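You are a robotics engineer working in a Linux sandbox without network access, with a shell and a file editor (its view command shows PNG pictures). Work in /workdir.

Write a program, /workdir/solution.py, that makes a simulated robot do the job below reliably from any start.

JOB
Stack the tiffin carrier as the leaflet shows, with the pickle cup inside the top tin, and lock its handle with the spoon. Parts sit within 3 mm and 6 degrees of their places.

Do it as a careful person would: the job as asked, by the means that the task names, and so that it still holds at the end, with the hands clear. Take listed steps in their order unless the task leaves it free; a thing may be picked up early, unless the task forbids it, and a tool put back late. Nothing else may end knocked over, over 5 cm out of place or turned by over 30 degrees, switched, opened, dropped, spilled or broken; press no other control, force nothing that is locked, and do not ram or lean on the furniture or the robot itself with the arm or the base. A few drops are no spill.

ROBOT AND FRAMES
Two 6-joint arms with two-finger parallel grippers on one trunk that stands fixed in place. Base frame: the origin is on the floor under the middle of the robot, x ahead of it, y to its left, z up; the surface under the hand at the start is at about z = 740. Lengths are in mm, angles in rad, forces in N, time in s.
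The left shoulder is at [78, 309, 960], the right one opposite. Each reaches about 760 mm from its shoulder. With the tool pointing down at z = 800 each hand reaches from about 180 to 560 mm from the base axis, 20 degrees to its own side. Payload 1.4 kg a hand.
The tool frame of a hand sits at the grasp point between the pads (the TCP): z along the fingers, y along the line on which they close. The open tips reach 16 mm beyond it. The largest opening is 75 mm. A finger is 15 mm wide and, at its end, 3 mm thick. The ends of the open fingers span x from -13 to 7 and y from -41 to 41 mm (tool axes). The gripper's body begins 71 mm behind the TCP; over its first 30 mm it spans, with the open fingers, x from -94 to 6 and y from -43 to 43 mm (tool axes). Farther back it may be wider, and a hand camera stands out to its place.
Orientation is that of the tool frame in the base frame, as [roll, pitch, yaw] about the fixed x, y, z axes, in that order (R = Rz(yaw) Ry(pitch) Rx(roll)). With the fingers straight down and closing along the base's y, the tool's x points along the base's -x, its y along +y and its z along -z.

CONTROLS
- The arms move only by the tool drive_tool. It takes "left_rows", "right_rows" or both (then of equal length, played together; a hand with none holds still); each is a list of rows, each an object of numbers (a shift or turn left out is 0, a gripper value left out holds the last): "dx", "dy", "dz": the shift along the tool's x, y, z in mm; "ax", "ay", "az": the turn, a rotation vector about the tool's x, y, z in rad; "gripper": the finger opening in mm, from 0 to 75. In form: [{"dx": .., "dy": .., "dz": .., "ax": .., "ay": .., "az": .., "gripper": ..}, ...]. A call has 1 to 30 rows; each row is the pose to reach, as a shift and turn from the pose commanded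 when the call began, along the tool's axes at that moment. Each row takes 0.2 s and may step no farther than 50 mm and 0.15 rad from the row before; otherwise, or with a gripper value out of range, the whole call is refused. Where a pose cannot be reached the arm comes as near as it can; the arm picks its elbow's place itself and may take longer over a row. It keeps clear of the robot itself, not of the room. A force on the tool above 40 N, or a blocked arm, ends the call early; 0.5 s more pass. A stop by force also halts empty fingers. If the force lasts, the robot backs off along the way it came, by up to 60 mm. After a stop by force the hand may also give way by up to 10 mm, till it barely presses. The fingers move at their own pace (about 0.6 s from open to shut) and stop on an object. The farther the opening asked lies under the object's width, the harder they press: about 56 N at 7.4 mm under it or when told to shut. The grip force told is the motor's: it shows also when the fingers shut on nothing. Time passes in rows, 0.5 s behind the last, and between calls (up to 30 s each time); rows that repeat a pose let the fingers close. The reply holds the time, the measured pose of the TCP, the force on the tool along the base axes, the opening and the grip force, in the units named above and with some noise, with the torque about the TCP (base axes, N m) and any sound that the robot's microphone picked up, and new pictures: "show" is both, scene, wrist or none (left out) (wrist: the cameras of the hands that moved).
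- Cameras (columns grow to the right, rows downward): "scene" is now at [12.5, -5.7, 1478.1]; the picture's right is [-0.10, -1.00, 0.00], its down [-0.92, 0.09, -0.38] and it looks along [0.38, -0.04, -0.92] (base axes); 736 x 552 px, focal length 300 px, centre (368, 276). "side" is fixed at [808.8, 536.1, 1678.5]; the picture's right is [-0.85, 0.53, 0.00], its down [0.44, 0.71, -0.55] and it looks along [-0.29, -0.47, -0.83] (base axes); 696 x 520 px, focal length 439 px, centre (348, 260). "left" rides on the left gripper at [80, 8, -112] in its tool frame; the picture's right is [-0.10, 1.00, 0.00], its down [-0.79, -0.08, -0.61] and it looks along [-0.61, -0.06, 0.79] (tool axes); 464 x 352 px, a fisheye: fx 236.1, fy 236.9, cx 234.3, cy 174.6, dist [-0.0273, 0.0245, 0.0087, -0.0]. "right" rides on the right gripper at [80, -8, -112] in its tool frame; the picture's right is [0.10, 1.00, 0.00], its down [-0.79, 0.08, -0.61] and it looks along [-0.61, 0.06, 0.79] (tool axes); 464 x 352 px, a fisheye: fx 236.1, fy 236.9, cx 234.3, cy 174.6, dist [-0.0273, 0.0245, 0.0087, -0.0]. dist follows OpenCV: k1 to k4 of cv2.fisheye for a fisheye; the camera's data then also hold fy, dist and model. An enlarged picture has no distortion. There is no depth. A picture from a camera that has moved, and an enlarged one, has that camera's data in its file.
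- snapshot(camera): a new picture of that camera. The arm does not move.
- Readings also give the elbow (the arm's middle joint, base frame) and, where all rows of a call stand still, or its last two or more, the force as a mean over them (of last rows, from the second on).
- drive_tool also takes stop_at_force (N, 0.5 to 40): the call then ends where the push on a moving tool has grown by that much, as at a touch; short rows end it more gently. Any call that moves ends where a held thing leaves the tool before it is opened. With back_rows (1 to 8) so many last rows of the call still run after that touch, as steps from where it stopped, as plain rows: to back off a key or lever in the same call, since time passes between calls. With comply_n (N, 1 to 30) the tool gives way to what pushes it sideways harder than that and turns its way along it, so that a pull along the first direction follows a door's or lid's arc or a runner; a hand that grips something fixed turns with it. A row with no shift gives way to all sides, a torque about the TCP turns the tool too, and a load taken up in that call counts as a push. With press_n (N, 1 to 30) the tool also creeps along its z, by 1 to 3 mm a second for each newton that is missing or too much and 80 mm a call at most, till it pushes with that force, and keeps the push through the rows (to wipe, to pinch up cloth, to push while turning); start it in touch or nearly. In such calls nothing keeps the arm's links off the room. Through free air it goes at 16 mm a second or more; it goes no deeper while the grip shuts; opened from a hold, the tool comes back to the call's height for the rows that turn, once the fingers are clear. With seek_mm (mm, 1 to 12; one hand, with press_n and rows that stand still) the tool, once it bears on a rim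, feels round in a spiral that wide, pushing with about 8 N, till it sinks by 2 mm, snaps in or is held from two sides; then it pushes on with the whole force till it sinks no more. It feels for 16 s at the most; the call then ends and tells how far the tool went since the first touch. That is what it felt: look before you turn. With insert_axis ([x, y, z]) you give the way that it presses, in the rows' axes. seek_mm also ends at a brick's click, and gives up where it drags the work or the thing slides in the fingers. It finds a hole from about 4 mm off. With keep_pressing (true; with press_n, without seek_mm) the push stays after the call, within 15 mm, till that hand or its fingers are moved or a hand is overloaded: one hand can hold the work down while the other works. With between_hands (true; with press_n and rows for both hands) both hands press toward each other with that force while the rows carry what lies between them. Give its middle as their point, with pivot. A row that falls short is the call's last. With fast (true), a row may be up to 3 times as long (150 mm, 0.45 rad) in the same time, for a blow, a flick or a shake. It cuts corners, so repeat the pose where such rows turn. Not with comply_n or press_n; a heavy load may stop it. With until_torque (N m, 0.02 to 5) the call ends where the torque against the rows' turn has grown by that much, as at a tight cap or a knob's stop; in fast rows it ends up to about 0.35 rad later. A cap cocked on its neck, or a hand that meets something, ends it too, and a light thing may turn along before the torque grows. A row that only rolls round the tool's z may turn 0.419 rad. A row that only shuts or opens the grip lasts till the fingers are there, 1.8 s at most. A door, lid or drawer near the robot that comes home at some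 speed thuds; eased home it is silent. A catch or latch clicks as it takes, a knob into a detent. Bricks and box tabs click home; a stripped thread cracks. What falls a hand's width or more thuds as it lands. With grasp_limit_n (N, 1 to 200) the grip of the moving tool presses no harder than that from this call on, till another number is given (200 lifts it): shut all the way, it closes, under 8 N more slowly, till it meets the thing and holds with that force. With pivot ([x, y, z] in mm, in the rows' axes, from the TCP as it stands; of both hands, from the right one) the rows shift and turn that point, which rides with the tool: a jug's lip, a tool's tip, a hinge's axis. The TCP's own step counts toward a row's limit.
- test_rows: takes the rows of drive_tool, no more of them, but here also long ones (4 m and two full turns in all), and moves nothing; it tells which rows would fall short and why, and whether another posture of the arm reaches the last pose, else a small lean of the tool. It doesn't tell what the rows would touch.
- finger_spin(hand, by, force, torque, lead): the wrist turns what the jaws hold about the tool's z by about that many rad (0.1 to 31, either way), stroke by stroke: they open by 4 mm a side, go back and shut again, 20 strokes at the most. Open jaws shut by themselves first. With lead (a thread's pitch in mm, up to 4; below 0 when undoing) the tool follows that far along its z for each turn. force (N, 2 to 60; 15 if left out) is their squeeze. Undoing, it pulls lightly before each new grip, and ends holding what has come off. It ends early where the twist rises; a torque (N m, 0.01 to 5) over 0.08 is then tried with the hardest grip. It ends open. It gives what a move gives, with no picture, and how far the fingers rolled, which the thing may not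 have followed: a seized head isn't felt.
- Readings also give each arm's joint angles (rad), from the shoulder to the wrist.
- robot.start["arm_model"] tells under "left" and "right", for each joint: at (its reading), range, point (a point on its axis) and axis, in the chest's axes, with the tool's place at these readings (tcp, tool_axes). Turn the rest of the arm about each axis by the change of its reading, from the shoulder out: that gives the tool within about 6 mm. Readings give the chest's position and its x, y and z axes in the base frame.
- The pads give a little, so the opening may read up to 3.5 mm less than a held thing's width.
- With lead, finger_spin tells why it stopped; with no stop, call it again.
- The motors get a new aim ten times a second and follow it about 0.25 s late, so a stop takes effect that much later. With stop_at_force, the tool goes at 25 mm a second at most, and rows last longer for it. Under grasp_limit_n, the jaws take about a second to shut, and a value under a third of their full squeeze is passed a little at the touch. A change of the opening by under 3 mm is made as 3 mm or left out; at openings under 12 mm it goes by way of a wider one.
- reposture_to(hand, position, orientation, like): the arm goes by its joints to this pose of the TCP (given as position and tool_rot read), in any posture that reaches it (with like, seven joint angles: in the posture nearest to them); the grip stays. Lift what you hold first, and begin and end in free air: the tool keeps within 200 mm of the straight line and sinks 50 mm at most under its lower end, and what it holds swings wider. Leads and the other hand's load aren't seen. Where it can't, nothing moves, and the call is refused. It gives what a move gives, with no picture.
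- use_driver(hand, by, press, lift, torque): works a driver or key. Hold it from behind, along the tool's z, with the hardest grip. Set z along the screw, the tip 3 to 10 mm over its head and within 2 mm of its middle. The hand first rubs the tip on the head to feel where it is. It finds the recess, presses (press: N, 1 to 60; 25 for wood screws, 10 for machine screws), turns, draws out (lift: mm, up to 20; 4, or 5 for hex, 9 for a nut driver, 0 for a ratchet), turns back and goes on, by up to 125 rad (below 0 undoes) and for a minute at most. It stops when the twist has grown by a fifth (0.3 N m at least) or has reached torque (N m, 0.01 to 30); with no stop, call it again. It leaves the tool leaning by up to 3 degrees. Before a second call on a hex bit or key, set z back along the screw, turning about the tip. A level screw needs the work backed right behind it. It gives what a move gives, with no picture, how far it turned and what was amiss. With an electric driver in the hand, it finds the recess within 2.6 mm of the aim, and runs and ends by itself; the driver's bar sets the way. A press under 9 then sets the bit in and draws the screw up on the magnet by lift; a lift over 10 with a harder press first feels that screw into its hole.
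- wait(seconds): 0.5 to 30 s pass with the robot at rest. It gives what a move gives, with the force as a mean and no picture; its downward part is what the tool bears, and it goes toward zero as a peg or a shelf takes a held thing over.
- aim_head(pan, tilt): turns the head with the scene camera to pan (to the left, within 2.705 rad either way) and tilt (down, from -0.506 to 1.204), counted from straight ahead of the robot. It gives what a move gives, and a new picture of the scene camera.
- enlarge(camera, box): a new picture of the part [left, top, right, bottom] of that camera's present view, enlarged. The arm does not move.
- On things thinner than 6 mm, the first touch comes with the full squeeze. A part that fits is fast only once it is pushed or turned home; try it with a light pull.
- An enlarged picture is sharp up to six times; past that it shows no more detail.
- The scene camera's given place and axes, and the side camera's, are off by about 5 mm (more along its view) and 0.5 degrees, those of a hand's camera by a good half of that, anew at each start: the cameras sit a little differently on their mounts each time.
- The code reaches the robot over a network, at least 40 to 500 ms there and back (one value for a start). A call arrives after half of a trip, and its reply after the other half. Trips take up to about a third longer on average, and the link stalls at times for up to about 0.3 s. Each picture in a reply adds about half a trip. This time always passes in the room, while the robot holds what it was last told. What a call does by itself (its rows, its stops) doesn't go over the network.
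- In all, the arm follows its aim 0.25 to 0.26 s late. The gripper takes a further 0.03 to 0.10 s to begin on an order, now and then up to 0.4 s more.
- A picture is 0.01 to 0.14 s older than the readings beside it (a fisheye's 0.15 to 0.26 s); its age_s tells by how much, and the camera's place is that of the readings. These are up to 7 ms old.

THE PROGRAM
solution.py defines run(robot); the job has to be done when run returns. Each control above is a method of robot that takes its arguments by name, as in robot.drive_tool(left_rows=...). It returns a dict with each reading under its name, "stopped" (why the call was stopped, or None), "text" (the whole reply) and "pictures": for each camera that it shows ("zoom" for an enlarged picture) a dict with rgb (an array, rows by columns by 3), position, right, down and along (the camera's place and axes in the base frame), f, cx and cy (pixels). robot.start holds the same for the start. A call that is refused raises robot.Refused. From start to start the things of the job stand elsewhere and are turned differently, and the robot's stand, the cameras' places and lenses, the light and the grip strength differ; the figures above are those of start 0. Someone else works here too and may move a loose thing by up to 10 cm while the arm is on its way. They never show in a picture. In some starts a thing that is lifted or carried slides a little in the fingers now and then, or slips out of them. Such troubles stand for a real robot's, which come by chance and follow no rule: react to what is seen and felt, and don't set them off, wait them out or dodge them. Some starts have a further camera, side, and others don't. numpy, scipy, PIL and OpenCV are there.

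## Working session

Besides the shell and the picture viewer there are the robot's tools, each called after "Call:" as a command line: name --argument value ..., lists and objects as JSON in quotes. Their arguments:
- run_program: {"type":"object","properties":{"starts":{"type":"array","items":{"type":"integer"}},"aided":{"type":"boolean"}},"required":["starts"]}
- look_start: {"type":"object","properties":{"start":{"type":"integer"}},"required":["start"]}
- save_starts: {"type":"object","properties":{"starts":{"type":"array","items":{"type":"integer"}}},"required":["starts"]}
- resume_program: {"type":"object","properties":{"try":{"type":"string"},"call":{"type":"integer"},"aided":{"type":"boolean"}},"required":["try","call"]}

Start 0 reads:
time: 0.0
left_position: [283.2, 429.1, 967.5]
left_tool_rot: [3.131, -0.005, -3.138]
left_wrist_force: [0.2, -0.3, -0.1]
left_ft_torque: [0.01, 0.04, 0.0]
left_opening: 75.0
left_grasp_force: 0.1
left_joint angles: [-0.443, 0.094, 0.0, 1.777, 1.271, 1.583, -0.442]
left_elbow: [101.0, 318.9, 1223.0]
right_position: [298.6, -148.5, 970.0]
right_tool_rot: [3.131, 0.002, 3.14]
right_wrist_force: [0.3, -0.2, 0.5]
right_ft_torque: [0.03, -0.02, -0.01]
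right_opening: 75.0
right_grasp_force: 0.0
right_joint angles: [0.489, 0.18, 0.0, 1.669, 1.286, 1.564, 0.489]
right_elbow: [118.9, -269.0, 1219.9]
chest position: [0.0, 0.1, 959.9]
chest axes: [[1.0, -0.0002, 0.0], [0.0002, 1.0, 0.0], [0.0, 0.0, 1.0]]
head pan, tilt: [-0.096, 1.18]
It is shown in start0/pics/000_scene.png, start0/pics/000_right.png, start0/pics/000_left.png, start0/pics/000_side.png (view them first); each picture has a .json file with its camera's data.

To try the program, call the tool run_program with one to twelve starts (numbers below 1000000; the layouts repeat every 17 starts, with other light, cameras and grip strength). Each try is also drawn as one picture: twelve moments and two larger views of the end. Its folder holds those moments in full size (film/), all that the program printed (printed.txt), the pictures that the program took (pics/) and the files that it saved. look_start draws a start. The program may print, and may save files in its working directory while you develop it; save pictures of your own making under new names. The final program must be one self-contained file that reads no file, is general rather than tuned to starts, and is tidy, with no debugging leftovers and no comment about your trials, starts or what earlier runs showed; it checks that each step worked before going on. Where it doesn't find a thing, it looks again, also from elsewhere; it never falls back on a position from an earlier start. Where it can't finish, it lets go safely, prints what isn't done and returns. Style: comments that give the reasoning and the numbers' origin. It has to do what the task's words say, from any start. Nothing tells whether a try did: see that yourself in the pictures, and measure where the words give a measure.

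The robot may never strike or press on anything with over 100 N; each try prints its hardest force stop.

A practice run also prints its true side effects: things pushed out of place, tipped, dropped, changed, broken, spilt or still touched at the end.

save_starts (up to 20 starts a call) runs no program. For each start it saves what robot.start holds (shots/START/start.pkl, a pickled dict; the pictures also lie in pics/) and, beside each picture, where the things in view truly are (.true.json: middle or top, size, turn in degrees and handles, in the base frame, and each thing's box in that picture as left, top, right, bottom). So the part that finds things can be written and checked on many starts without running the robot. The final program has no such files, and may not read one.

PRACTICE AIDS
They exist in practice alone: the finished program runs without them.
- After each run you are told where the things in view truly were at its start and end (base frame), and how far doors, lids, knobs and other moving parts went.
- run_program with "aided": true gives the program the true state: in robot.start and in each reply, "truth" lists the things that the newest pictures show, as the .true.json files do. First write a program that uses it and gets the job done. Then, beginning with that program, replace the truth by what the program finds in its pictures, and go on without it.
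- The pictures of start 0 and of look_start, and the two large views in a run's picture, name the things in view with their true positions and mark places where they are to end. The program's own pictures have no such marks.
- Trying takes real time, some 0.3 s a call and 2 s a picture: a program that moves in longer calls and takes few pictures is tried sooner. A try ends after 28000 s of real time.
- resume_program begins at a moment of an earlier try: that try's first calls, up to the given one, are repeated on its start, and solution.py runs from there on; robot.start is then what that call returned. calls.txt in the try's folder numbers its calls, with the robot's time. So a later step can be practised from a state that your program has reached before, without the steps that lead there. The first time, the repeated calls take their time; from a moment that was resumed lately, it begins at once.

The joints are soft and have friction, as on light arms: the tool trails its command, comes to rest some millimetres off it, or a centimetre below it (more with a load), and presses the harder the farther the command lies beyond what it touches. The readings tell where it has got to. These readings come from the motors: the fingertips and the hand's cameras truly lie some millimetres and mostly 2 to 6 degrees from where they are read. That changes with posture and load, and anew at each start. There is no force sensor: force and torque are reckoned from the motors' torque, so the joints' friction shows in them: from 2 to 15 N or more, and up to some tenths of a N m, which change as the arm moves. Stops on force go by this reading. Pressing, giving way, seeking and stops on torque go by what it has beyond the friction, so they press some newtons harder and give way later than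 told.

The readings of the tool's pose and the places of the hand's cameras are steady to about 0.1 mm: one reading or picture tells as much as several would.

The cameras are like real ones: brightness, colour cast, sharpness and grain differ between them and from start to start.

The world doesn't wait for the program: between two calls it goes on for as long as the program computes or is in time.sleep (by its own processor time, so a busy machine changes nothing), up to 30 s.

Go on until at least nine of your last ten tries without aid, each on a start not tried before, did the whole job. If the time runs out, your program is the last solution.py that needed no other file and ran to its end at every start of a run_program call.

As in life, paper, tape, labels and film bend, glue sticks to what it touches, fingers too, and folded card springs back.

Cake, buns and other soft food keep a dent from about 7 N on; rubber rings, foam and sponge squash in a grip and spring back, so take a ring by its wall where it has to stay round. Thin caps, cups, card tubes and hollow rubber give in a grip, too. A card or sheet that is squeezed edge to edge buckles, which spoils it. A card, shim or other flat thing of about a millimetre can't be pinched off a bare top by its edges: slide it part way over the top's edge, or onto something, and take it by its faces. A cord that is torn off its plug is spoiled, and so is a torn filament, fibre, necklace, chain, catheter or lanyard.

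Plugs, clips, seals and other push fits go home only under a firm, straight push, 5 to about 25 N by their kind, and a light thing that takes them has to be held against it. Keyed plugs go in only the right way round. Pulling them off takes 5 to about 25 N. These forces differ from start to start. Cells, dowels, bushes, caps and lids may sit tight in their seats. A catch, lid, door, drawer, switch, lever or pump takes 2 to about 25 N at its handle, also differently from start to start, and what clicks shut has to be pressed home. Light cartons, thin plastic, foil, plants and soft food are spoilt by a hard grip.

```bash
cd /workdir; ls -laR . | head -50; cat start0/pics/*.json; nproc; free -g; python3 -V
```

```text
.:
total 16
drwxr-xr-x  4 agent agent 4096 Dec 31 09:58 .
drwxr-xr-x 22 root  root  4096 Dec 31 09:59 ..
drwxr-xr-x  2 agent agent 4096 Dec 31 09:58 pics
drwxr-xr-x  3 agent agent 4096 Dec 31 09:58 start0

./pics:
total 8
drwxr-xr-x 2 agent agent 4096 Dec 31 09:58 .
drwxr-xr-x 4 agent agent 4096 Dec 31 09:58 ..

./start0:
total 12
drwxr-xr-x 3 agent agent 4096 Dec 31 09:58 .
drwxr-xr-x 4 agent agent 4096 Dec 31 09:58 ..
drwxr-xr-x 2 agent agent 4096 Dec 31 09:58 pics

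./start0/pics:
total 1588
drwxr-xr-x 2 agent agent   4096 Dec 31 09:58 .
drwxr-xr-x 3 agent agent   4096 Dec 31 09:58 ..
-rw-r--r-- 1 agent agent    271 Jan  1  1970 000_left.json
-rw-r--r-- 1 agent agent 214789 Jan  1  1970 000_left.png
-rw-r--r-- 1 agent agent    269 Jan  1  1970 000_right.json
-rw-r--r-- 1 agent agent 237965 Jan  1  1970 000_right.png
-rw-r--r-- 1 agent agent    194 Jan  1  1970 000_scene.json
-rw-r--r-- 1 agent agent 603030 Jan  1  1970 000_scene.png
-rw-r--r-- 1 agent agent    196 Jan  1  1970 000_side.json
-rw-r--r-- 1 agent agent 535647 Jan  1  1970 000_side.png
{"position": [203.7, 435.5, 1079.9], "right": [0.0941, 0.9956, 0.0093], "down": [0.7909, -0.0805, 0.6067], "along": [0.6047, -0.0497, -0.7949], "f": 236.1, "cx": 234.3, "cy": 174.6, "fy": 236.9, "dist": [-0.0273, 0.0245, 0.0087, -0.0], "model": "fisheye", "age_s": 0.171}{"position": [218.1, -158.3, 1081.9], "right": [-0.097, 0.9953, 0.0091], "down": [0.7864, 0.071, 0.6137], "along": [0.6101, 0.0667, -0.7896], "f": 236.1, "cx": 234.3, "cy": 174.6, "fy": 236.9, "dist": [-0.0273, 0.0245, 0.0087, -0.0], "model": "fisheye", "age_s": 0.217}{"position": [12.5, -5.7, 1478.1], "right": [-0.0966, -0.9953, 0.0], "down": [-0.9202, 0.0893, -0.3812], "along": [0.3794, -0.0368, -0.9245], "f": 299.9, "cx": 368.0, "cy": 276.0, "age_s": 0.03}{"position": [808.8, 536.1, 1678.5], "right": [-0.8502, 0.5265, 0.0], "down": [0.4388, 0.7086, -0.5526], "along": [-0.2909, -0.4698, -0.8334], "f": 439.2, "cx": 348.0, "cy": 260.0, "age_s": 0.023}2
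               total        used        free      shared  buff/cache   available
Mem:               3           0           3           0           0           3
Swap:              0           0           0
Python 3.13.15
```

View /workdir/start0/pics/000_scene.png

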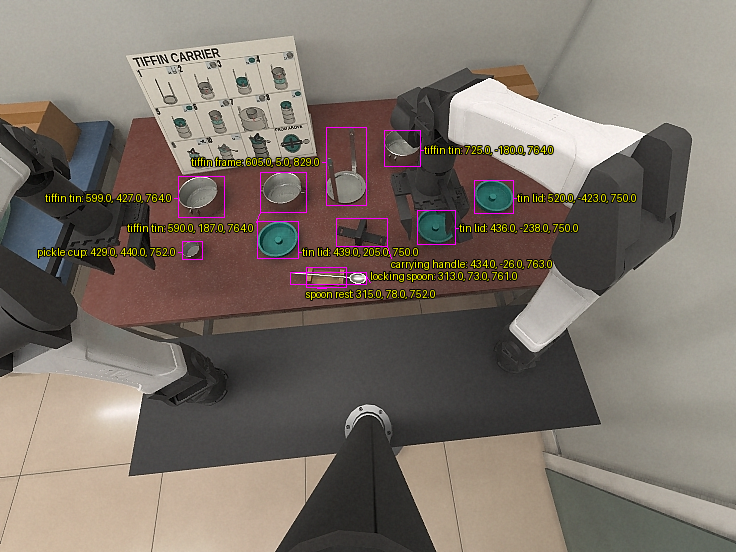

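View /workdir/start0/pics/000_right.png

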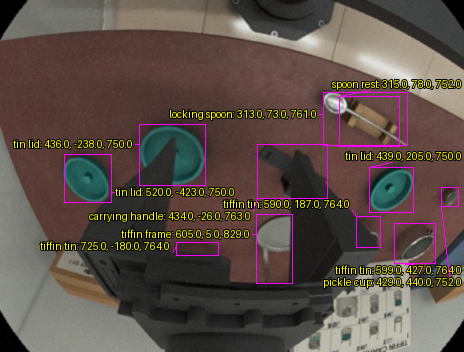

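View /workdir/start0/pics/000_left.png

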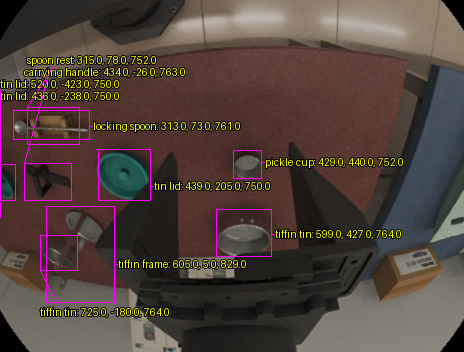

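View /workdir/start0/pics/000_side.png

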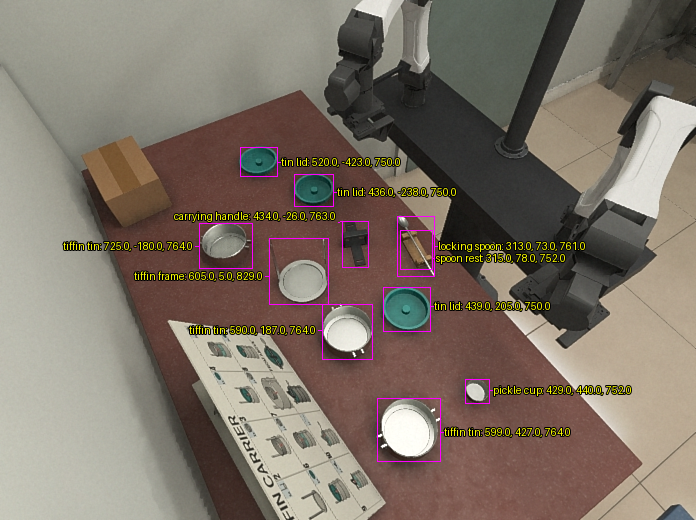

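Call:
save_starts --starts '[0,1,2,3,4,5,6,7,8,9,10,11,12,13,14,15,16]'

```text
shots/0: start.pkl, pics/000_scene.true.json, pics/000_right.true.json, pics/000_left.true.json, pics/000_side.true.json
shots/1: start.pkl, pics/000_scene.true.json, pics/000_right.true.json, pics/000_left.true.json, pics/000_side.true.json
shots/2: start.pkl, pics/000_scene.true.json, pics/000_right.true.json, pics/000_left.true.json, pics/000_side.true.json
shots/3: start.pkl, pics/000_scene.true.json, pics/000_right.true.json, pics/000_left.true.json, pics/000_side.true.json
shots/4: start.pkl, pics/000_scene.true.json, pics/000_right.true.json, pics/000_left.true.json, pics/000_side.true.json
shots/5: start.pkl, pics/000_scene.true.json, pics/000_right.true.json, pics/000_left.true.json, pics/000_side.true.json
shots/6: start.pkl, pics/000_scene.true.json, pics/000_right.true.json, pics/000_left.true.json, pics/000_side.true.json
shots/7: start.pkl, pics/000_scene.true.json, pics/000_right.true.json, pics/000_left.true.json, pics/000_side.true.json
shots/8: start.pkl, pics/000_scene.true.json, pics/000_right.true.json, pics/000_left.true.json, pics/000_side.true.json
shots/9: start.pkl, pics/000_scene.true.json, pics/000_right.true.json, pics/000_left.true.json, pics/000_side.true.json
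shots/10: start.pkl, pics/000_scene.true.json, pics/000_right.true.json, pics/000_left.true.json, pics/000_side.true.json
shots/11: start.pkl, pics/000_scene.true.json, pics/000_right.true.json, pics/000_left.true.json, pics/000_side.true.json
shots/12: start.pkl, pics/000_scene.true.json, pics/000_right.true.json, pics/000_left.true.json, pics/000_side.true.json
shots/13: start.pkl, pics/000_scene.true.json, pics/000_right.true.json, pics/000_left.true.json, pics/000_side.true.json
shots/14: start.pkl, pics/000_scene.true.json, pics/000_right.true.json, pics/000_left.true.json, pics/000_side.true.json
shots/15: start.pkl, pics/000_scene.true.json, pics/000_right.true.json, pics/000_left.true.json, pics/000_side.true.json
shots/16: start.pkl, pics/000_scene.true.json, pics/000_right.true.json, pics/000_left.true.json, pics/000_side.true.json
```

```bash
cd /workdir; ls -R shots | head -40; cat shots/0/pics/*scene*.true.json; pip list 2>/dev/null
```

```text
shots:
0
1
10
11
12
13
14
15
16
2
3
4
5
6
7
8
9

shots/0:
pics
start.pkl

shots/0/pics:
000_left.json
000_left.png
000_left.true.json
000_right.json
000_right.png
000_right.true.json
000_scene.json
000_scene.png
000_scene.true.json
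000_side.json
000_side.png
000_side.true.json

shots/1:
pics
start.pkl
{"time_s": 0.0, "things": [{"name": "tiffin frame", "centre": [605.0, 5.0, 829.0], "size": [120.0, 120.0, 177.0], "yaw": -32.0, "tilt": 0, "foot_top_z": [740.0, 917.0], "box": [326, 127, 366, 205]}, {"name": "tiffin tin", "centre": [590.0, 187.0, 764.0], "size": [128.0, 110.0, 48.0], "yaw": -99.0, "tilt": 0, "foot_top_z": [740.0, 788.0], "box": [260, 172, 306, 212]}, {"name": "tin lid", "centre": [439.0, 205.0, 750.0], "size": [110.0, 110.0, 20.0], "yaw": -80.0, "tilt": 0, "foot_top_z": [740.0, 760.0], "box": [257, 221, 298, 258]}, {"name": "tiffin tin", "centre": [725.0, -180.0, 764.0], "size": [128.0, 110.0, 48.0], "yaw": -38.0, "tilt": 0, "foot_top_z": [740.0, 788.0], "box": [384, 130, 420, 166]}, {"name": "tin lid", "centre": [436.0, -238.0, 750.0], "size": [110.0, 110.0, 20.0], "yaw": -95.0, "tilt": 0, "foot_top_z": [740.0, 760.0], "box": [417, 210, 455, 244]}, {"name": "tiffin tin", "centre": [599.0, 427.0, 764.0], "size": [128.0, 110.0, 48.0], "yaw": 172.0, "tilt": 0, "foot_top_z": [740.0, 788.0], "box": [178, 176, 224, 217]}, {"name": "tin lid", "centre": [520.0, -423.0, 750.0], "size": [110.0, 110.0, 20.0], "yaw": 80.0, "tilt": 0, "foot_top_z": [740.0, 760.0], "box": [474, 180, 513, 213]}, {"name": "pickle cup", "centre": [429.0, 440.0, 752.0], "size": [46.0, 45.0, 23.0], "yaw": -163.0, "tilt": 0, "foot_top_z": [740.0, 763.0], "box": [182, 241, 202, 259]}, {"name": "carrying handle", "centre": [434.0, -26.0, 763.0], "size": [142.0, 64.0, 46.0], "yaw": -111.0, "tilt": 0, "foot_top_z": [740.0, 786.0], "box": [336, 218, 387, 246]}, {"name": "locking spoon", "centre": [313.0, 73.0, 761.0], "size": [200.0, 28.0, 8.0], "yaw": -101.0, "tilt": 15, "foot_top_z": [754.0, 768.0], "box": [290, 272, 366,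 284]}, {"name": "spoon rest", "centre": [315.0, 78.0, 752.0], "size": [100.0, 40.0, 24.0], "yaw": -101.0, "tilt": 0, "foot_top_z": [740.0, 764.0], "box": [306, 267, 346, 287]}]}
```

```bash
cd /workdir; python3 -c "
import pickle,json,numpy as np
s=pickle.load(open('shots/0/start.pkl','rb'))
for k,v in s.items():
    if k=='pictures':
        for c,p in v.items(): print(c,{a:(b if a!='rgb' else b.shape) for a,b in p.items()})
    else: print(k,':',v)
for i in range(17):
    s=pickle.load(open(f'shots/{i}/start.pkl','rb'))
    th={}
    print('==',i,s['left_position'],s['right_position'],s['head pan, tilt'],list(s['pictures']), s['pictures']['scene']['position'],s['pictures']['scene']['f'],s['pictures']['scene']['rgb'].shape,s['chest position'])
    for t in json.load(open(f'shots/{i}/pics/000_scene.true.json'))['things']:
        print('  ',t['name'],t['centre'],t['size'],t['yaw'],t['foot_top_z'])
"; python3 -c "
import cv2,scipy,numpy;print(cv2.__version__,scipy.__version__,numpy.__version__)
import importlib
for m in ['torch','matplotlib','sklearn','numba','mujoco','skimage','jax']:
    print(m, importlib.util.find_spec(m) is not None)
"; which gcc g++ cc
```

```text
stopped : None
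text : time: 0.0
left_position: [283.2, 429.1, 967.5]
left_tool_rot: [3.131, -0.005, -3.138]
left_wrist_force: [0.2, -0.3, -0.1]
left_ft_torque: [0.01, 0.04, 0.0]
left_opening: 75.0
left_grasp_force: 0.1
left_joint angles: [-0.443, 0.094, 0.0, 1.777, 1.271, 1.583, -0.442]
left_elbow: [101.0, 318.9, 1223.0]
right_position: [298.6, -148.5, 970.0]
right_tool_rot: [3.131, 0.002, 3.14]
right_wrist_force: [0.3, -0.2, 0.5]
right_ft_torque: [0.03, -0.02, -0.01]
right_opening: 75.0
right_grasp_force: 0.0
right_joint angles: [0.489, 0.18, 0.0, 1.669, 1.286, 1.564, 0.489]
right_elbow: [118.9, -269.0, 1219.9]
chest position: [0.0, 0.1, 959.9]
chest axes: [[1.0, -0.0002, 0.0], [0.0002, 1.0, 0.0], [0.0, 0.0, 1.0]]
head pan, tilt: [-0.096, 1.18]
time : 0.0
left_position : [283.2, 429.1, 967.5]
left_tool_rot : [3.131, -0.005, -3.138]
left_wrist_force : [0.2, -0.3, -0.1]
left_ft_torque : [0.01, 0.04, 0.0]
left_opening : 75.0
left_grasp_force : 0.1
left_joint angles : [-0.443, 0.094, 0.0, 1.777, 1.271, 1.583, -0.442]
left_elbow : [101.0, 318.9, 1223.0]
right_position : [298.6, -148.5, 970.0]
right_tool_rot : [3.131, 0.002, 3.14]
right_wrist_force : [0.3, -0.2, 0.5]
right_ft_torque : [0.03, -0.02, -0.01]
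right_opening : 75.0
right_grasp_force : 0.0
right_joint angles : [0.489, 0.18, 0.0, 1.669, 1.286, 1.564, 0.489]
right_elbow : [118.9, -269.0, 1219.9]
chest position : [0.0, 0.1, 959.9]
chest axes : [[1.0, -0.0002, 0.0], [0.0002, 1.0, 0.0], [0.0, 0.0, 1.0]]
head pan, tilt : [-0.096, 1.18]
scene {'position': array([  12.5,   -5.7, 1478.1]), 'right': array([-0.0966, -0.9953,  0.    ]), 'down': array([-0.9202,  0.0893, -0.3812]), 'along': array([ 0.3794, -0.0368, -0.9245]), 'f': 299.9, 'cx': 368.0, 'cy': 276.0, 'age_s': 0.03, 'rgb': (552, 736, 3)}
right {'position': array([ 218.1, -158.3, 1081.9]), 'right': array([-0.097 ,  0.9953,  0.0091]), 'down': array([0.7864, 0.071 , 0.6137]), 'along': array([ 0.6101,  0.0667, -0.7896]), 'f': 236.1, 'cx': 234.3, 'cy': 174.6, 'fy': 236.9, 'dist': array([-0.0273,  0.0245,  0.0087, -0.    ]), 'model': 'fisheye', 'age_s': 0.217, 'rgb': (352, 464, 3)}
left {'position': array([ 203.7,  435.5, 1079.9]), 'right': array([0.0941, 0.9956, 0.0093]), 'down': array([ 0.7909, -0.0805,  0.6067]), 'along': array([ 0.6047, -0.0497, -0.7949]), 'f': 236.1, 'cx': 234.3, 'cy': 174.6, 'fy': 236.9, 'dist': array([-0.0273,  0.0245,  0.0087, -0.    ]), 'model': 'fisheye', 'age_s': 0.171, 'rgb': (352, 464, 3)}
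side {'position': array([ 808.8,  536.1, 1678.5]), 'right': array([-0.8502,  0.5265,  0.    ]), 'down': array([ 0.4388,  0.7086, -0.5526]), 'along': array([-0.2909, -0.4698, -0.8334]), 'f': 439.2, 'cx': 348.0, 'cy': 260.0, 'age_s': 0.023, 'rgb': (520, 696, 3)}
arm_model : {'left': {'at': [-0.44401, 0.09495, 0.0, 1.77675, 1.27043, 1.58232, -0.44122], 'range': [[-2.58309, 3.01942], [-1.53589, 2.05949], [0.0, 0.0], [0.03491, 3.05433], [-1.53589, 1.53589], [0.03491, 3.10669], [-2.05949, 2.05949]], 'point': [[60.0, 300.0, -40.9], [78.1, 308.6, 0.0], [78.1, 308.6, 0.0], [100.7, 319.3, 262.8], [328.0, 427.5, 247.5], [363.7, 444.5, 173.5], [327.8, 427.9, 138.2]], 'axis': [[0.0, 0.0, -1.0], [-0.4296, 0.903, 0.0], [0.0, 0.0, 0.0], [-0.4296, 0.903, 0.0], [-0.4296, 0.903, 0.0], [0.903, 0.4296, -0.0004], [0.0053, -0.0102, 0.9999]], 'slides': [False, False, False, False, False, False, False], 'tcp': [283.1, 429.1, 7.5], 'tool_axes': [[-1.0, -0.0029, 0.0052], [-0.0029, 0.9999, 0.0102], [-0.0053, 0.0102, -0.9999]]}, 'right': {'at': [0.48782, 0.17907, 0.0, 1.66941, 1.28666, 1.56312, 0.48869], 'range': [[-2.58309, 3.01942], [-1.53589, 2.05949], [0.0, 0.0], [0.03491, 3.05433], [-1.53589, 1.53589], [0.03491, 3.10669], [-2.05949, 2.05949]], 'point': [[60.0, -300.0, -40.9], [77.7, -290.6, 0.0], [77.7, -290.6, 0.0], [119.2, -268.6, 259.8], [341.8, -150.4, 250.3], [377.2, -131.7, 176.6], [342.4, -149.9, 141.0]], 'axis': [[0.0, 0.0, 1.0], [-0.4687, 0.8833, 0.0], [0.0, 0.0, 0.0], [-0.4687, 0.8833, 0.0], [-0.4687, 0.8833, 0.0], [-0.8833, -0.4687, -0.0065], [0.0021, 0.0098, -1.0]], 'slides': [False, False, False, False, False, False, False], 'tcp': [298.6, -148.5, 9.9], 'tool_axes': [[-1.0, 0.0009, -0.0021], [0.0009, 1.0, 0.0098], [0.0021, 0.0098, -1.0]]}}
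== 0 [283.2, 429.1, 967.5] [298.6, -148.5, 970.0] [-0.096, 1.18] ['scene', 'right', 'left', 'side'] [  12.5   -5.7 1478.1] 299.9 (552, 736, 3) [0.0, 0.1, 959.9]
   tiffin frame [605.0, 5.0, 829.0] [120.0, 120.0, 177.0] -32.0 [740.0, 917.0]
   tiffin tin [590.0, 187.0, 764.0] [128.0, 110.0, 48.0] -99.0 [740.0, 788.0]
   tin lid [439.0, 205.0, 750.0] [110.0, 110.0, 20.0] -80.0 [740.0, 760.0]
   tiffin tin [725.0, -180.0, 764.0] [128.0, 110.0, 48.0] -38.0 [740.0, 788.0]
   tin lid [436.0, -238.0, 750.0] [110.0, 110.0, 20.0] -95.0 [740.0, 760.0]
   tiffin tin [599.0, 427.0, 764.0] [128.0, 110.0, 48.0] 172.0 [740.0, 788.0]
   tin lid [520.0, -423.0, 750.0] [110.0, 110.0, 20.0] 80.0 [740.0, 760.0]
   pickle cup [429.0, 440.0, 752.0] [46.0, 45.0, 23.0] -163.0 [740.0, 763.0]
   carrying handle [434.0, -26.0, 763.0] [142.0, 64.0, 46.0] -111.0 [740.0, 786.0]
   locking spoon [313.0, 73.0, 761.0] [200.0, 28.0, 8.0] -101.0 [754.0, 768.0]
   spoon rest [315.0, 78.0, 752.0] [100.0, 40.0, 24.0] -101.0 [740.0, 764.0]
== 1 [272.1, 446.8, 1018.1] [299.7, -145.1, 969.8] [0.091, 1.086] ['scene', 'right', 'left', 'side'] [  19.5    6.  1484. ] 368.2 (552, 736, 3) [-0.0, 0.1, 959.8]
   tiffin frame [471.0, 62.0, 829.0] [120.0, 120.0, 177.0] 19.0 [740.0, 917.0]
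   tiffin tin [494.0, 285.0, 764.0] [128.0, 110.0, 48.0] -44.0 [740.0, 788.0]
   tin lid [318.0, 217.0, 750.0] [110.0, 110.0, 20.0] -90.0 [740.0, 760.0]
   tiffin tin [563.0, -114.0, 764.0] [128.0, 110.0, 48.0] -89.0 [740.0, 788.0]
   tin lid [279.0, -187.0, 750.0] [110.0, 110.0, 20.0] -120.0 [740.0, 760.0]
   tiffin tin [476.0, 460.0, 764.0] [128.0, 110.0, 48.0] -176.0 [740.0, 788.0]
   tin lid [561.0, -388.0, 750.0] [110.0, 110.0, 20.0] -158.0 [740.0, 760.0]
   pickle cup [251.0, 406.0, 752.0] [46.0, 45.0, 23.0] 146.0 [740.0, 763.0]
   carrying handle [336.0, 70.0, 763.0] [142.0, 64.0, 46.0] -99.0 [740.0, 786.0]
   locking spoon [207.0, 123.0, 761.0] [200.0, 28.0, 8.0] -98.0 [754.0, 768.0]
   spoon rest [208.0, 129.0, 752.0] [100.0, 40.0, 24.0] -98.0 [740.0, 764.0]
== 2 [306.5, 247.8, 1020.7] [262.9, -69.4, 970.6] [0.246, 1.061] ['scene', 'right', 'left', 'side'] [  19.4   16.4 1485.5] 287.3 (552, 736, 3) [-0.0, -0.2, 960.0]
   tiffin frame [471.0, 187.0, 829.0] [120.0, 120.0, 177.0] 94.0 [740.0, 917.0]
   tiffin tin [488.0, 340.0, 764.0] [128.0, 110.0, 48.0] -166.0 [740.0, 788.0]
   tin lid [285.0, 404.0, 750.0] [110.0, 110.0, 20.0] -176.0 [740.0, 760.0]
   tiffin tin [490.0, -44.0, 764.0] [128.0, 110.0, 48.0] 91.0 [740.0, 788.0]
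   tin lid [317.0, -123.0, 750.0] [110.0, 110.0, 20.0] 77.0 [740.0, 760.0]
   tiffin tin [351.0, 601.0, 764.0] [128.0, 110.0, 48.0] -117.0 [740.0, 788.0]
   tin lid [477.0, -307.0, 750.0] [110.0, 110.0, 20.0] -63.0 [740.0, 760.0]
   pickle cup [479.0, 509.0, 752.0] [46.0, 45.0, 23.0] -89.0 [740.0, 763.0]
   carrying handle [334.0, 115.0, 763.0] [142.0, 64.0, 46.0] -89.0 [740.0, 786.0]
   locking spoon [261.0, 136.0, 761.0] [200.0, 28.0, 8.0] -90.0 [754.0, 768.0]
   spoon rest [262.0, 141.0, 752.0] [100.0, 40.0, 24.0] -90.0 [740.0, 764.0]
== 3 [257.1, 469.1, 1003.6] [305.4, -131.1, 970.2] [0.211, 1.073] ['scene', 'right', 'left', 'side'] [  19.1   13.9 1484.6] 300.4 (552, 736, 3) [0.1, 0.2, 959.9]
   tiffin frame [517.0, 80.0, 829.0] [120.0, 120.0, 177.0] 7.0 [740.0, 917.0]
   tiffin tin [523.0, 293.0, 764.0] [128.0, 110.0, 48.0] -115.0 [740.0, 788.0]
   tin lid [345.0, 227.0, 750.0] [110.0, 110.0, 20.0] 165.0 [740.0, 760.0]
   tiffin tin [655.0, -92.0, 764.0] [128.0, 110.0, 48.0] 170.0 [740.0, 788.0]
   tin lid [423.0, -92.0, 750.0] [110.0, 110.0, 20.0] 45.0 [740.0, 760.0]
   tiffin tin [466.0, 494.0, 764.0] [128.0, 110.0, 48.0] 69.0 [740.0, 788.0]
   tin lid [422.0, -283.0, 750.0] [110.0, 110.0, 20.0] 75.0 [740.0, 760.0]
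   pickle cup [293.0, 452.0, 752.0] [46.0, 45.0, 23.0] -162.0 [740.0, 763.0]
   carrying handle [335.0, 70.0, 763.0] [142.0, 64.0, 46.0] -90.0 [740.0, 786.0]
   locking spoon [244.0, 38.0, 761.0] [200.0, 28.0, 8.0] -95.0 [754.0, 768.0]
   spoon rest [245.0, 43.0, 752.0] [100.0, 40.0, 24.0] -95.0 [740.0, 764.0]
== 4 [301.3, 392.0, 966.6] [306.1, -249.2, 968.9] [-0.093, 1.201] ['scene', 'right', 'left', 'side'] [  11.    -5.3 1476.8] 347.8 (552, 736, 3) [0.1, -0.1, 959.9]
   tiffin frame [403.0, -30.0, 829.0] [120.0, 120.0, 177.0] -91.0 [740.0, 917.0]
   tiffin tin [526.0, 140.0, 764.0] [128.0, 110.0, 48.0] -22.0 [740.0, 788.0]
   tin lid [299.0, 211.0, 750.0] [110.0, 110.0, 20.0] 63.0 [740.0, 760.0]
   tiffin tin [464.0, -195.0, 764.0] [128.0, 110.0, 48.0] 39.0 [740.0, 788.0]
   tin lid [240.0, -286.0, 750.0] [110.0, 110.0, 20.0] -7.0 [740.0, 760.0]
   tiffin tin [422.0, 417.0, 764.0] [128.0, 110.0, 48.0] -93.0 [740.0, 788.0]
   tin lid [437.0, -481.0, 750.0] [110.0, 110.0, 20.0] 137.0 [740.0, 760.0]
   pickle cup [516.0, 279.0, 752.0] [46.0, 45.0, 23.0] -77.0 [740.0, 763.0]
   carrying handle [274.0, -59.0, 763.0] [142.0, 64.0, 46.0] -86.0 [740.0, 786.0]
   locking spoon [198.0, -99.0, 761.0] [200.0, 28.0, 8.0] -88.0 [754.0, 768.0]
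   spoon rest [198.0, -94.0, 752.0] [100.0, 40.0, 24.0] -88.0 [740.0, 764.0]
== 5 [344.6, 192.7, 968.9] [322.2, -88.3, 969.6] [0.106, 1.014] ['scene', 'right', 'left', 'side'] [  24.3    7.6 1488.8] 366.8 (552, 736, 3) [-0.1, -0.0, 959.9]
   tiffin frame [522.0, 108.0, 829.0] [120.0, 120.0, 177.0] -101.0 [740.0, 917.0]
   tiffin tin [587.0, 333.0, 764.0] [128.0, 110.0, 48.0] 153.0 [740.0, 788.0]
   tin lid [420.0, 285.0, 750.0] [110.0, 110.0, 20.0] -90.0 [740.0, 760.0]
   tiffin tin [684.0, -93.0, 764.0] [128.0, 110.0, 48.0] 90.0 [740.0, 788.0]
   tin lid [485.0, -57.0, 750.0] [110.0, 110.0, 20.0] -151.0 [740.0, 760.0]
   tiffin tin [566.0, 505.0, 764.0] [128.0, 110.0, 48.0] -86.0 [740.0, 788.0]
   tin lid [401.0, -255.0, 750.0] [110.0, 110.0, 20.0] 44.0 [740.0, 760.0]
   pickle cup [317.0, 375.0, 752.0] [46.0, 45.0, 23.0] 167.0 [740.0, 763.0]
   carrying handle [392.0, 121.0, 763.0] [142.0, 64.0, 46.0] 81.0 [740.0, 786.0]
   locking spoon [292.0, 59.0, 761.0] [200.0, 28.0, 8.0] -93.0 [754.0, 768.0]
   spoon rest [293.0, 64.0, 752.0] [100.0, 40.0, 24.0] -93.0 [740.0, 764.0]
== 6 [263.3, 68.1, 1009.6] [304.0, -249.8, 969.7] [-0.077, 1.124] ['scene', 'right', 'left', 'side'] [  16.9   -4.8 1481.5] 315.0 (552, 736, 3) [-0.0, -0.1, 960.1]
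   tiffin frame [423.0, -32.0, 829.0] [120.0, 120.0, 177.0] 78.0 [740.0, 917.0]
   tiffin tin [474.0, 192.0, 764.0] [128.0, 110.0, 48.0] -100.0 [740.0, 788.0]
   tin lid [333.0, 181.0, 750.0] [110.0, 110.0, 20.0] -94.0 [740.0, 760.0]
   tiffin tin [544.0, -266.0, 764.0] [128.0, 110.0, 48.0] 83.0 [740.0, 788.0]
   tin lid [401.0, -226.0, 750.0] [110.0, 110.0, 20.0] -80.0 [740.0, 760.0]
   tiffin tin [432.0, 379.0, 764.0] [128.0, 110.0, 48.0] -48.0 [740.0, 788.0]
   tin lid [348.0, -405.0, 750.0] [110.0, 110.0, 20.0] -61.0 [740.0, 760.0]
   pickle cup [570.0, -124.0, 752.0] [46.0, 45.0, 23.0] 121.0 [740.0, 763.0]
   carrying handle [295.0, -47.0, 763.0] [142.0, 64.0, 46.0] -98.0 [740.0, 786.0]
   locking spoon [196.0, 1.0, 761.0] [200.0, 28.0, 8.0] -105.0 [754.0, 768.0]
   spoon rest [198.0, 6.0, 752.0] [100.0, 40.0, 24.0] -105.0 [740.0, 764.0]
== 7 [299.4, 144.6, 1001.7] [310.1, -120.2, 969.8] [0.136, 1.031] ['scene', 'right', 'left', 'side'] [  22.9    9.5 1487.6] 312.2 (552, 736, 3) [-0.0, 0.1, 959.9]
   tiffin frame [567.0, 101.0, 829.0] [120.0, 120.0, 177.0] -84.0 [740.0, 917.0]
   tiffin tin [529.0, 279.0, 764.0] [128.0, 110.0, 48.0] -52.0 [740.0, 788.0]
   tin lid [334.0, 223.0, 750.0] [110.0, 110.0, 20.0] -98.0 [740.0, 760.0]
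   tiffin tin [556.0, -68.0, 764.0] [128.0, 110.0, 48.0] 23.0 [740.0, 788.0]
   tin lid [313.0, -231.0, 750.0] [110.0, 110.0, 20.0] -114.0 [740.0, 760.0]
   tiffin tin [514.0, 496.0, 764.0] [128.0, 110.0, 48.0] 77.0 [740.0, 788.0]
   tin lid [554.0, -297.0, 750.0] [110.0, 110.0, 20.0] 24.0 [740.0, 760.0]
   pickle cup [311.0, 400.0, 752.0] [46.0, 45.0, 23.0] 30.0 [740.0, 763.0]
   carrying handle [413.0, 97.0, 763.0] [142.0, 64.0, 46.0] -178.0 [740.0, 786.0]
   locking spoon [293.0, 0.0, 761.0] [200.0, 28.0, 8.0] -80.0 [754.0, 768.0]
   spoon rest [293.0, 5.0, 752.0] [100.0, 40.0, 24.0] -80.0 [740.0, 764.0]
== 8 [211.6, 513.0, 968.5] [269.3, -36.7, 970.6] [0.314, 1.08] ['scene', 'right', 'left', 'side'] [  16.9   20.5 1484.3] 305.6 (552, 736, 3) [0.1, -0.1, 960.1]
   tiffin frame [434.0, 162.0, 829.0] [120.0, 120.0, 177.0] 177.0 [740.0, 917.0]
   tiffin tin [532.0, 370.0, 764.0] [128.0, 110.0, 48.0] -74.0 [740.0, 788.0]
   tin lid [354.0, 348.0, 750.0] [110.0, 110.0, 20.0] 49.0 [740.0, 760.0]
   tiffin tin [540.0, -25.0, 764.0] [128.0, 110.0, 48.0] 90.0 [740.0, 788.0]
   tin lid [305.0, 3.0, 750.0] [110.0, 110.0, 20.0] -83.0 [740.0, 760.0]
   tiffin tin [513.0, 593.0, 764.0] [128.0, 110.0, 48.0] 115.0 [740.0, 788.0]
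   tin lid [466.0, -208.0, 750.0] [110.0, 110.0, 20.0] 125.0 [740.0, 760.0]
   pickle cup [342.0, 532.0, 752.0] [46.0, 45.0, 23.0] -148.0 [740.0, 763.0]
   carrying handle [285.0, 165.0, 763.0] [142.0, 64.0, 46.0] -116.0 [740.0, 786.0]
   locking spoon [181.0, 210.0, 761.0] [200.0, 28.0, 8.0] -90.0 [754.0, 768.0]
   spoon rest [181.0, 215.0, 752.0] [100.0, 40.0, 24.0] -90.0 [740.0, 764.0]
== 9 [358.1, 257.6, 968.7] [269.6, -38.2, 969.5] [0.415, 1.105] ['scene', 'right', 'left', 'side'] [  13.    25.9 1482.7] 302.0 (552, 736, 3) [-0.1, -0.1, 960.0]
   tiffin frame [399.0, 119.0, 829.0] [120.0, 120.0, 177.0] -96.0 [740.0, 917.0]
   tiffin tin [462.0, 293.0, 764.0] [128.0, 110.0, 48.0] -53.0 [740.0, 788.0]
   tin lid [234.0, 314.0, 750.0] [110.0, 110.0, 20.0] 11.0 [740.0, 760.0]
   tiffin tin [645.0, 57.0, 764.0] [128.0, 110.0, 48.0] -18.0 [740.0, 788.0]
   tin lid [341.0, -62.0, 750.0] [110.0, 110.0, 20.0] -128.0 [740.0, 760.0]
   tiffin tin [416.0, 520.0, 764.0] [128.0, 110.0, 48.0] -148.0 [740.0, 788.0]
   tin lid [633.0, -159.0, 750.0] [110.0, 110.0, 20.0] 180.0 [740.0, 760.0]
   pickle cup [253.0, 439.0, 752.0] [46.0, 45.0, 23.0] 28.0 [740.0, 763.0]
   carrying handle [281.0, 127.0, 763.0] [142.0, 64.0, 46.0] -90.0 [740.0, 786.0]
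   locking spoon [209.0, 99.0, 761.0] [200.0, 28.0, 8.0] -94.0 [754.0, 768.0]
   spoon rest [210.0, 104.0, 752.0] [100.0, 40.0, 24.0] -94.0 [740.0, 764.0]
   leaflet [686.0, 453.0, 873.0] [420.0, 193.0, 265.0] -93.0 [740.0, 1005.0]
== 10 [317.0, 101.2, 969.7] [295.9, -153.3, 998.8] [0.162, 1.124] ['scene', 'right', 'left', 'side'] [  16.2   10.1 1481.5] 291.3 (552, 736, 3) [-0.1, 0.0, 960.1]
   tiffin frame [404.0, 7.0, 829.0] [120.0, 120.0, 177.0] -95.0 [740.0, 917.0]
   tiffin tin [520.0, 186.0, 764.0] [128.0, 110.0, 48.0] -118.0 [740.0, 788.0]
   tin lid [312.0, 173.0, 750.0] [110.0, 110.0, 20.0] -92.0 [740.0, 760.0]
   tiffin tin [586.0, -75.0, 764.0] [128.0, 110.0, 48.0] 104.0 [740.0, 788.0]
   tin lid [340.0, -147.0, 750.0] [110.0, 110.0, 20.0] -79.0 [740.0, 760.0]
   tiffin tin [366.0, 466.0, 764.0] [128.0, 110.0, 48.0] -42.0 [740.0, 788.0]
   tin lid [364.0, -316.0, 750.0] [110.0, 110.0, 20.0] 48.0 [740.0, 760.0]
   pickle cup [316.0, 278.0, 752.0] [46.0, 45.0, 23.0] -176.0 [740.0, 763.0]
   carrying handle [285.0, 20.0, 763.0] [142.0, 64.0, 46.0] -90.0 [740.0, 786.0]
   locking spoon [194.0, -52.0, 761.0] [200.0, 28.0, 8.0] -75.0 [754.0, 768.0]
   spoon rest [193.0, -47.0, 752.0] [100.0, 40.0, 24.0] -75.0 [740.0, 764.0]
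== 11 [353.8, 308.1, 970.3] [272.1, -28.4, 969.7] [0.202, 1.026] ['scene', 'right', 'left', 'side'] [  22.4   14.1 1488. ] 317.8 (552, 736, 3) [0.1, 0.1, 960.0]
   tiffin frame [523.0, 144.0, 829.0] [120.0, 120.0, 177.0] -121.0 [740.0, 917.0]
   tiffin tin [447.0, 353.0, 764.0] [128.0, 110.0, 48.0] -94.0 [740.0, 788.0]
   tin lid [301.0, 364.0, 750.0] [110.0, 110.0, 20.0] -106.0 [740.0, 760.0]
   tiffin tin [549.0, -73.0, 764.0] [128.0, 110.0, 48.0] 84.0 [740.0, 788.0]
   tin lid [377.0, -53.0, 750.0] [110.0, 110.0, 20.0] -103.0 [740.0, 760.0]
   tiffin tin [535.0, 531.0, 764.0] [128.0, 110.0, 48.0] 146.0 [740.0, 788.0]
   tin lid [395.0, -218.0, 750.0] [110.0, 110.0, 20.0] 8.0 [740.0, 760.0]
   pickle cup [344.0, 506.0, 752.0] [46.0, 45.0, 23.0] -25.0 [740.0, 763.0]
   carrying handle [353.0, 175.0, 763.0] [142.0, 64.0, 46.0] -80.0 [740.0, 786.0]
   locking spoon [257.0, 147.0, 761.0] [200.0, 28.0, 8.0] -96.0 [754.0, 768.0]
   spoon rest [258.0, 153.0, 752.0] [100.0, 40.0, 24.0] -96.0 [740.0, 764.0]
   leaflet [761.0, 410.0, 873.0] [420.0, 193.0, 265.0] -95.0 [740.0, 1005.0]
== 12 [275.7, 191.1, 1017.3] [271.7, -10.1, 970.2] [0.36, 1.103] ['scene', 'right', 'left', 'side'] [  14.4   22.7 1482.8] 301.0 (552, 736, 3) [-0.0, -0.1, 960.0]
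   tiffin frame [429.0, 139.0, 829.0] [120.0, 120.0, 177.0] -138.0 [740.0, 917.0]
   tiffin tin [440.0, 395.0, 764.0] [128.0, 110.0, 48.0] -100.0 [740.0, 788.0]
   tin lid [276.0, 513.0, 750.0] [110.0, 110.0, 20.0] -131.0 [740.0, 760.0]
   tiffin tin [621.0, 35.0, 764.0] [128.0, 110.0, 48.0] -163.0 [740.0, 788.0]
   tin lid [283.0, -151.0, 750.0] [110.0, 110.0, 20.0] -150.0 [740.0, 760.0]
   tiffin tin [457.0, 602.0, 764.0] [128.0, 110.0, 48.0] -140.0 [740.0, 788.0]
   tin lid [529.0, -197.0, 750.0] [110.0, 110.0, 20.0] -171.0 [740.0, 760.0]
   pickle cup [263.0, 370.0, 752.0] [46.0, 45.0, 23.0] -13.0 [740.0, 763.0]
   carrying handle [281.0, 167.0, 763.0] [142.0, 64.0, 46.0] -87.0 [740.0, 786.0]
   locking spoon [202.0, 190.0, 761.0] [200.0, 28.0, 8.0] -98.0 [754.0, 768.0]
   spoon rest [203.0, 195.0, 752.0] [100.0, 40.0, 24.0] -98.0 [740.0, 764.0]
== 13 [292.8, 414.6, 968.3] [318.5, -231.7, 969.8] [0.202, 1.054] ['scene', 'right', 'left', 'side'] [  20.6   13.6 1486. ] 293.7 (552, 736, 3) [-0.0, -0.1, 960.0]
   tiffin frame [461.0, 11.0, 829.0] [120.0, 120.0, 177.0] -72.0 [740.0, 917.0]
   tiffin tin [453.0, 188.0, 764.0] [128.0, 110.0, 48.0] -91.0 [740.0, 788.0]
   tin lid [261.0, 190.0, 750.0] [110.0, 110.0, 20.0] -110.0 [740.0, 760.0]
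   tiffin tin [451.0, -160.0, 764.0] [128.0, 110.0, 48.0] -169.0 [740.0, 788.0]
   tin lid [271.0, -287.0, 750.0] [110.0, 110.0, 20.0] -78.0 [740.0, 760.0]
   tiffin tin [281.0, 419.0, 764.0] [128.0, 110.0, 48.0] -106.0 [740.0, 788.0]
   tin lid [514.0, -344.0, 750.0] [110.0, 110.0, 20.0] -65.0 [740.0, 760.0]
   pickle cup [411.0, 324.0, 752.0] [46.0, 45.0, 23.0] -102.0 [740.0, 763.0]
   carrying handle [312.0, -90.0, 763.0] [142.0, 64.0, 46.0] 107.0 [740.0, 786.0]
   locking spoon [188.0, 3.0, 761.0] [200.0, 28.0, 8.0] -93.0 [754.0, 768.0]
   spoon rest [189.0, 8.0, 752.0] [100.0, 40.0, 24.0] -93.0 [740.0, 764.0]
   leaflet [674.0, 296.0, 873.0] [420.0, 193.0, 265.0] -97.0 [740.0, 1005.0]
== 14 [261.3, 470.9, 968.3] [304.7, -134.1, 969.9] [0.236, 0.929] ['scene', 'right', 'left', 'side'] [  28.    17.7 1495.2] 367.2 (552, 736, 3) [-0.1, -0.0, 960.0]
   tiffin frame [543.0, 94.0, 829.0] [120.0, 120.0, 177.0] -9.0 [740.0, 917.0]
   tiffin tin [579.0, 292.0, 764.0] [128.0, 110.0, 48.0] -77.0 [740.0, 788.0]
   tin lid [420.0, 235.0, 750.0] [110.0, 110.0, 20.0] -90.0 [740.0, 760.0]
   tiffin tin [572.0, -114.0, 764.0] [128.0, 110.0, 48.0] 43.0 [740.0, 788.0]
   tin lid [405.0, -119.0, 750.0] [110.0, 110.0, 20.0] -78.0 [740.0, 760.0]
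   tiffin tin [378.0, 464.0, 764.0] [128.0, 110.0, 48.0] 109.0 [740.0, 788.0]
   tin lid [546.0, -310.0, 750.0] [110.0, 110.0, 20.0] 137.0 [740.0, 760.0]
   pickle cup [400.0, 339.0, 752.0] [46.0, 45.0, 23.0] 129.0 [740.0, 763.0]
   carrying handle [407.0, 64.0, 763.0] [142.0, 64.0, 46.0] -95.0 [740.0, 786.0]
   locking spoon [294.0, 103.0, 761.0] [200.0, 28.0, 8.0] -90.0 [754.0, 768.0]
   spoon rest [294.0, 109.0, 752.0] [100.0, 40.0, 24.0] -90.0 [740.0, 764.0]
== 15 [299.0, 148.8, 970.3] [310.1, -120.4, 970.2] [0.119, 1.094] ['scene', 'right', 'left', 'side'] [  18.6    7.7 1483.3] 348.9 (552, 736, 3) [0.0, 0.0, 960.0]
   tiffin frame [504.0, 44.0, 829.0] [120.0, 120.0, 177.0] 86.0 [740.0, 917.0]
   tiffin tin [472.0, 220.0, 764.0] [128.0, 110.0, 48.0] 95.0 [740.0, 788.0]
   tin lid [227.0, 248.0, 750.0] [110.0, 110.0, 20.0] -89.0 [740.0, 760.0]
   tiffin tin [561.0, -105.0, 764.0] [128.0, 110.0, 48.0] 2.0 [740.0, 788.0]
   tin lid [313.0, -162.0, 750.0] [110.0, 110.0, 20.0] 0.0 [740.0, 760.0]
   tiffin tin [420.0, 388.0, 764.0] [128.0, 110.0, 48.0] -32.0 [740.0, 788.0]
   tin lid [542.0, -285.0, 750.0] [110.0, 110.0, 20.0] 19.0 [740.0, 760.0]
   pickle cup [292.0, 356.0, 752.0] [46.0, 45.0, 23.0] -19.0 [740.0, 763.0]
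   carrying handle [349.0, 114.0, 763.0] [142.0, 64.0, 46.0] -94.0 [740.0, 786.0]
   locking spoon [203.0, 42.0, 761.0] [200.0, 28.0, 8.0] -113.0 [754.0, 768.0]
   spoon rest [205.0, 47.0, 752.0] [100.0, 40.0, 24.0] -113.0 [740.0, 764.0]
== 16 [289.3, 420.5, 969.3] [288.6, -165.9, 1019.3] [0.049, 1.072] ['scene', 'right', 'left', 'side'] [  20.6    3.2 1484.8] 342.9 (552, 736, 3) [-0.1, 0.1, 960.0]
   tiffin frame [489.0, -29.0, 829.0] [120.0, 120.0, 177.0] 58.0 [740.0, 917.0]
   tiffin tin [486.0, 189.0, 764.0] [128.0, 110.0, 48.0] -116.0 [740.0, 788.0]
   tin lid [316.0, 144.0, 750.0] [110.0, 110.0, 20.0] -75.0 [740.0, 760.0]
   tiffin tin [618.0, -203.0, 764.0] [128.0, 110.0, 48.0] 162.0 [740.0, 788.0]
   tin lid [309.0, -177.0, 750.0] [110.0, 110.0, 20.0] -88.0 [740.0, 760.0]
   tiffin tin [496.0, 388.0, 764.0] [128.0, 110.0, 48.0] 99.0 [740.0, 788.0]
   tin lid [432.0, -349.0, 750.0] [110.0, 110.0, 20.0] -159.0 [740.0, 760.0]
   pickle cup [333.0, 308.0, 752.0] [46.0, 45.0, 23.0] 14.0 [740.0, 763.0]
   carrying handle [314.0, -22.0, 763.0] [142.0, 64.0, 46.0] -104.0 [740.0, 786.0]
   locking spoon [215.0, -43.0, 761.0] [200.0, 28.0, 8.0] -92.0 [754.0, 768.0]
   spoon rest [215.0, -38.0, 752.0] [100.0, 40.0, 24.0] -92.0 [740.0, 764.0]
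4.12.0 1.16.1 2.3.5
torch False
matplotlib False
sklearn False
numba False
mujoco True
skimage False
jax Falsewhich: no gcc in (/usr/local/sbin:/usr/local/bin:/usr/sbin:/usr/bin:/sbin:/bin)
which: no g++ in (/usr/local/sbin:/usr/local/bin:/usr/sbin:/usr/bin:/sbin:/bin)
which: no cc in (/usr/local/sbin:/usr/local/bin:/usr/sbin:/usr/bin:/sbin:/bin)
```

```bash
cd /workdir; cat > solution.py <<'EOF'
def run(robot):
    r=robot.enlarge(camera="scene", box=[120,30,320,180])
    print({k:v for k,v in r.items() if k!='pictures'})
    print({k:(v if k!='rgb' else v.shape) for k,v in r['pictures']['zoom'].items()})
    for b in ([130,55,230,130],[210,45,310,120],[150,105,250,180],[220,95,320,170]):
        robot.enlarge(camera="scene", box=b)
    for b in ([290,120,410,210],[240,160,330,228],[320,200,410,268],[280,245,380,320],[170,210,310,280]):
        robot.enlarge(camera="scene", box=b)
    for b in ([240,228,356,315],[300,295,400,370],[320,210,450,290],[360,370,500,475]):
        robot.enlarge(camera="side", box=b)
EOF
```

```text
(no output)
```

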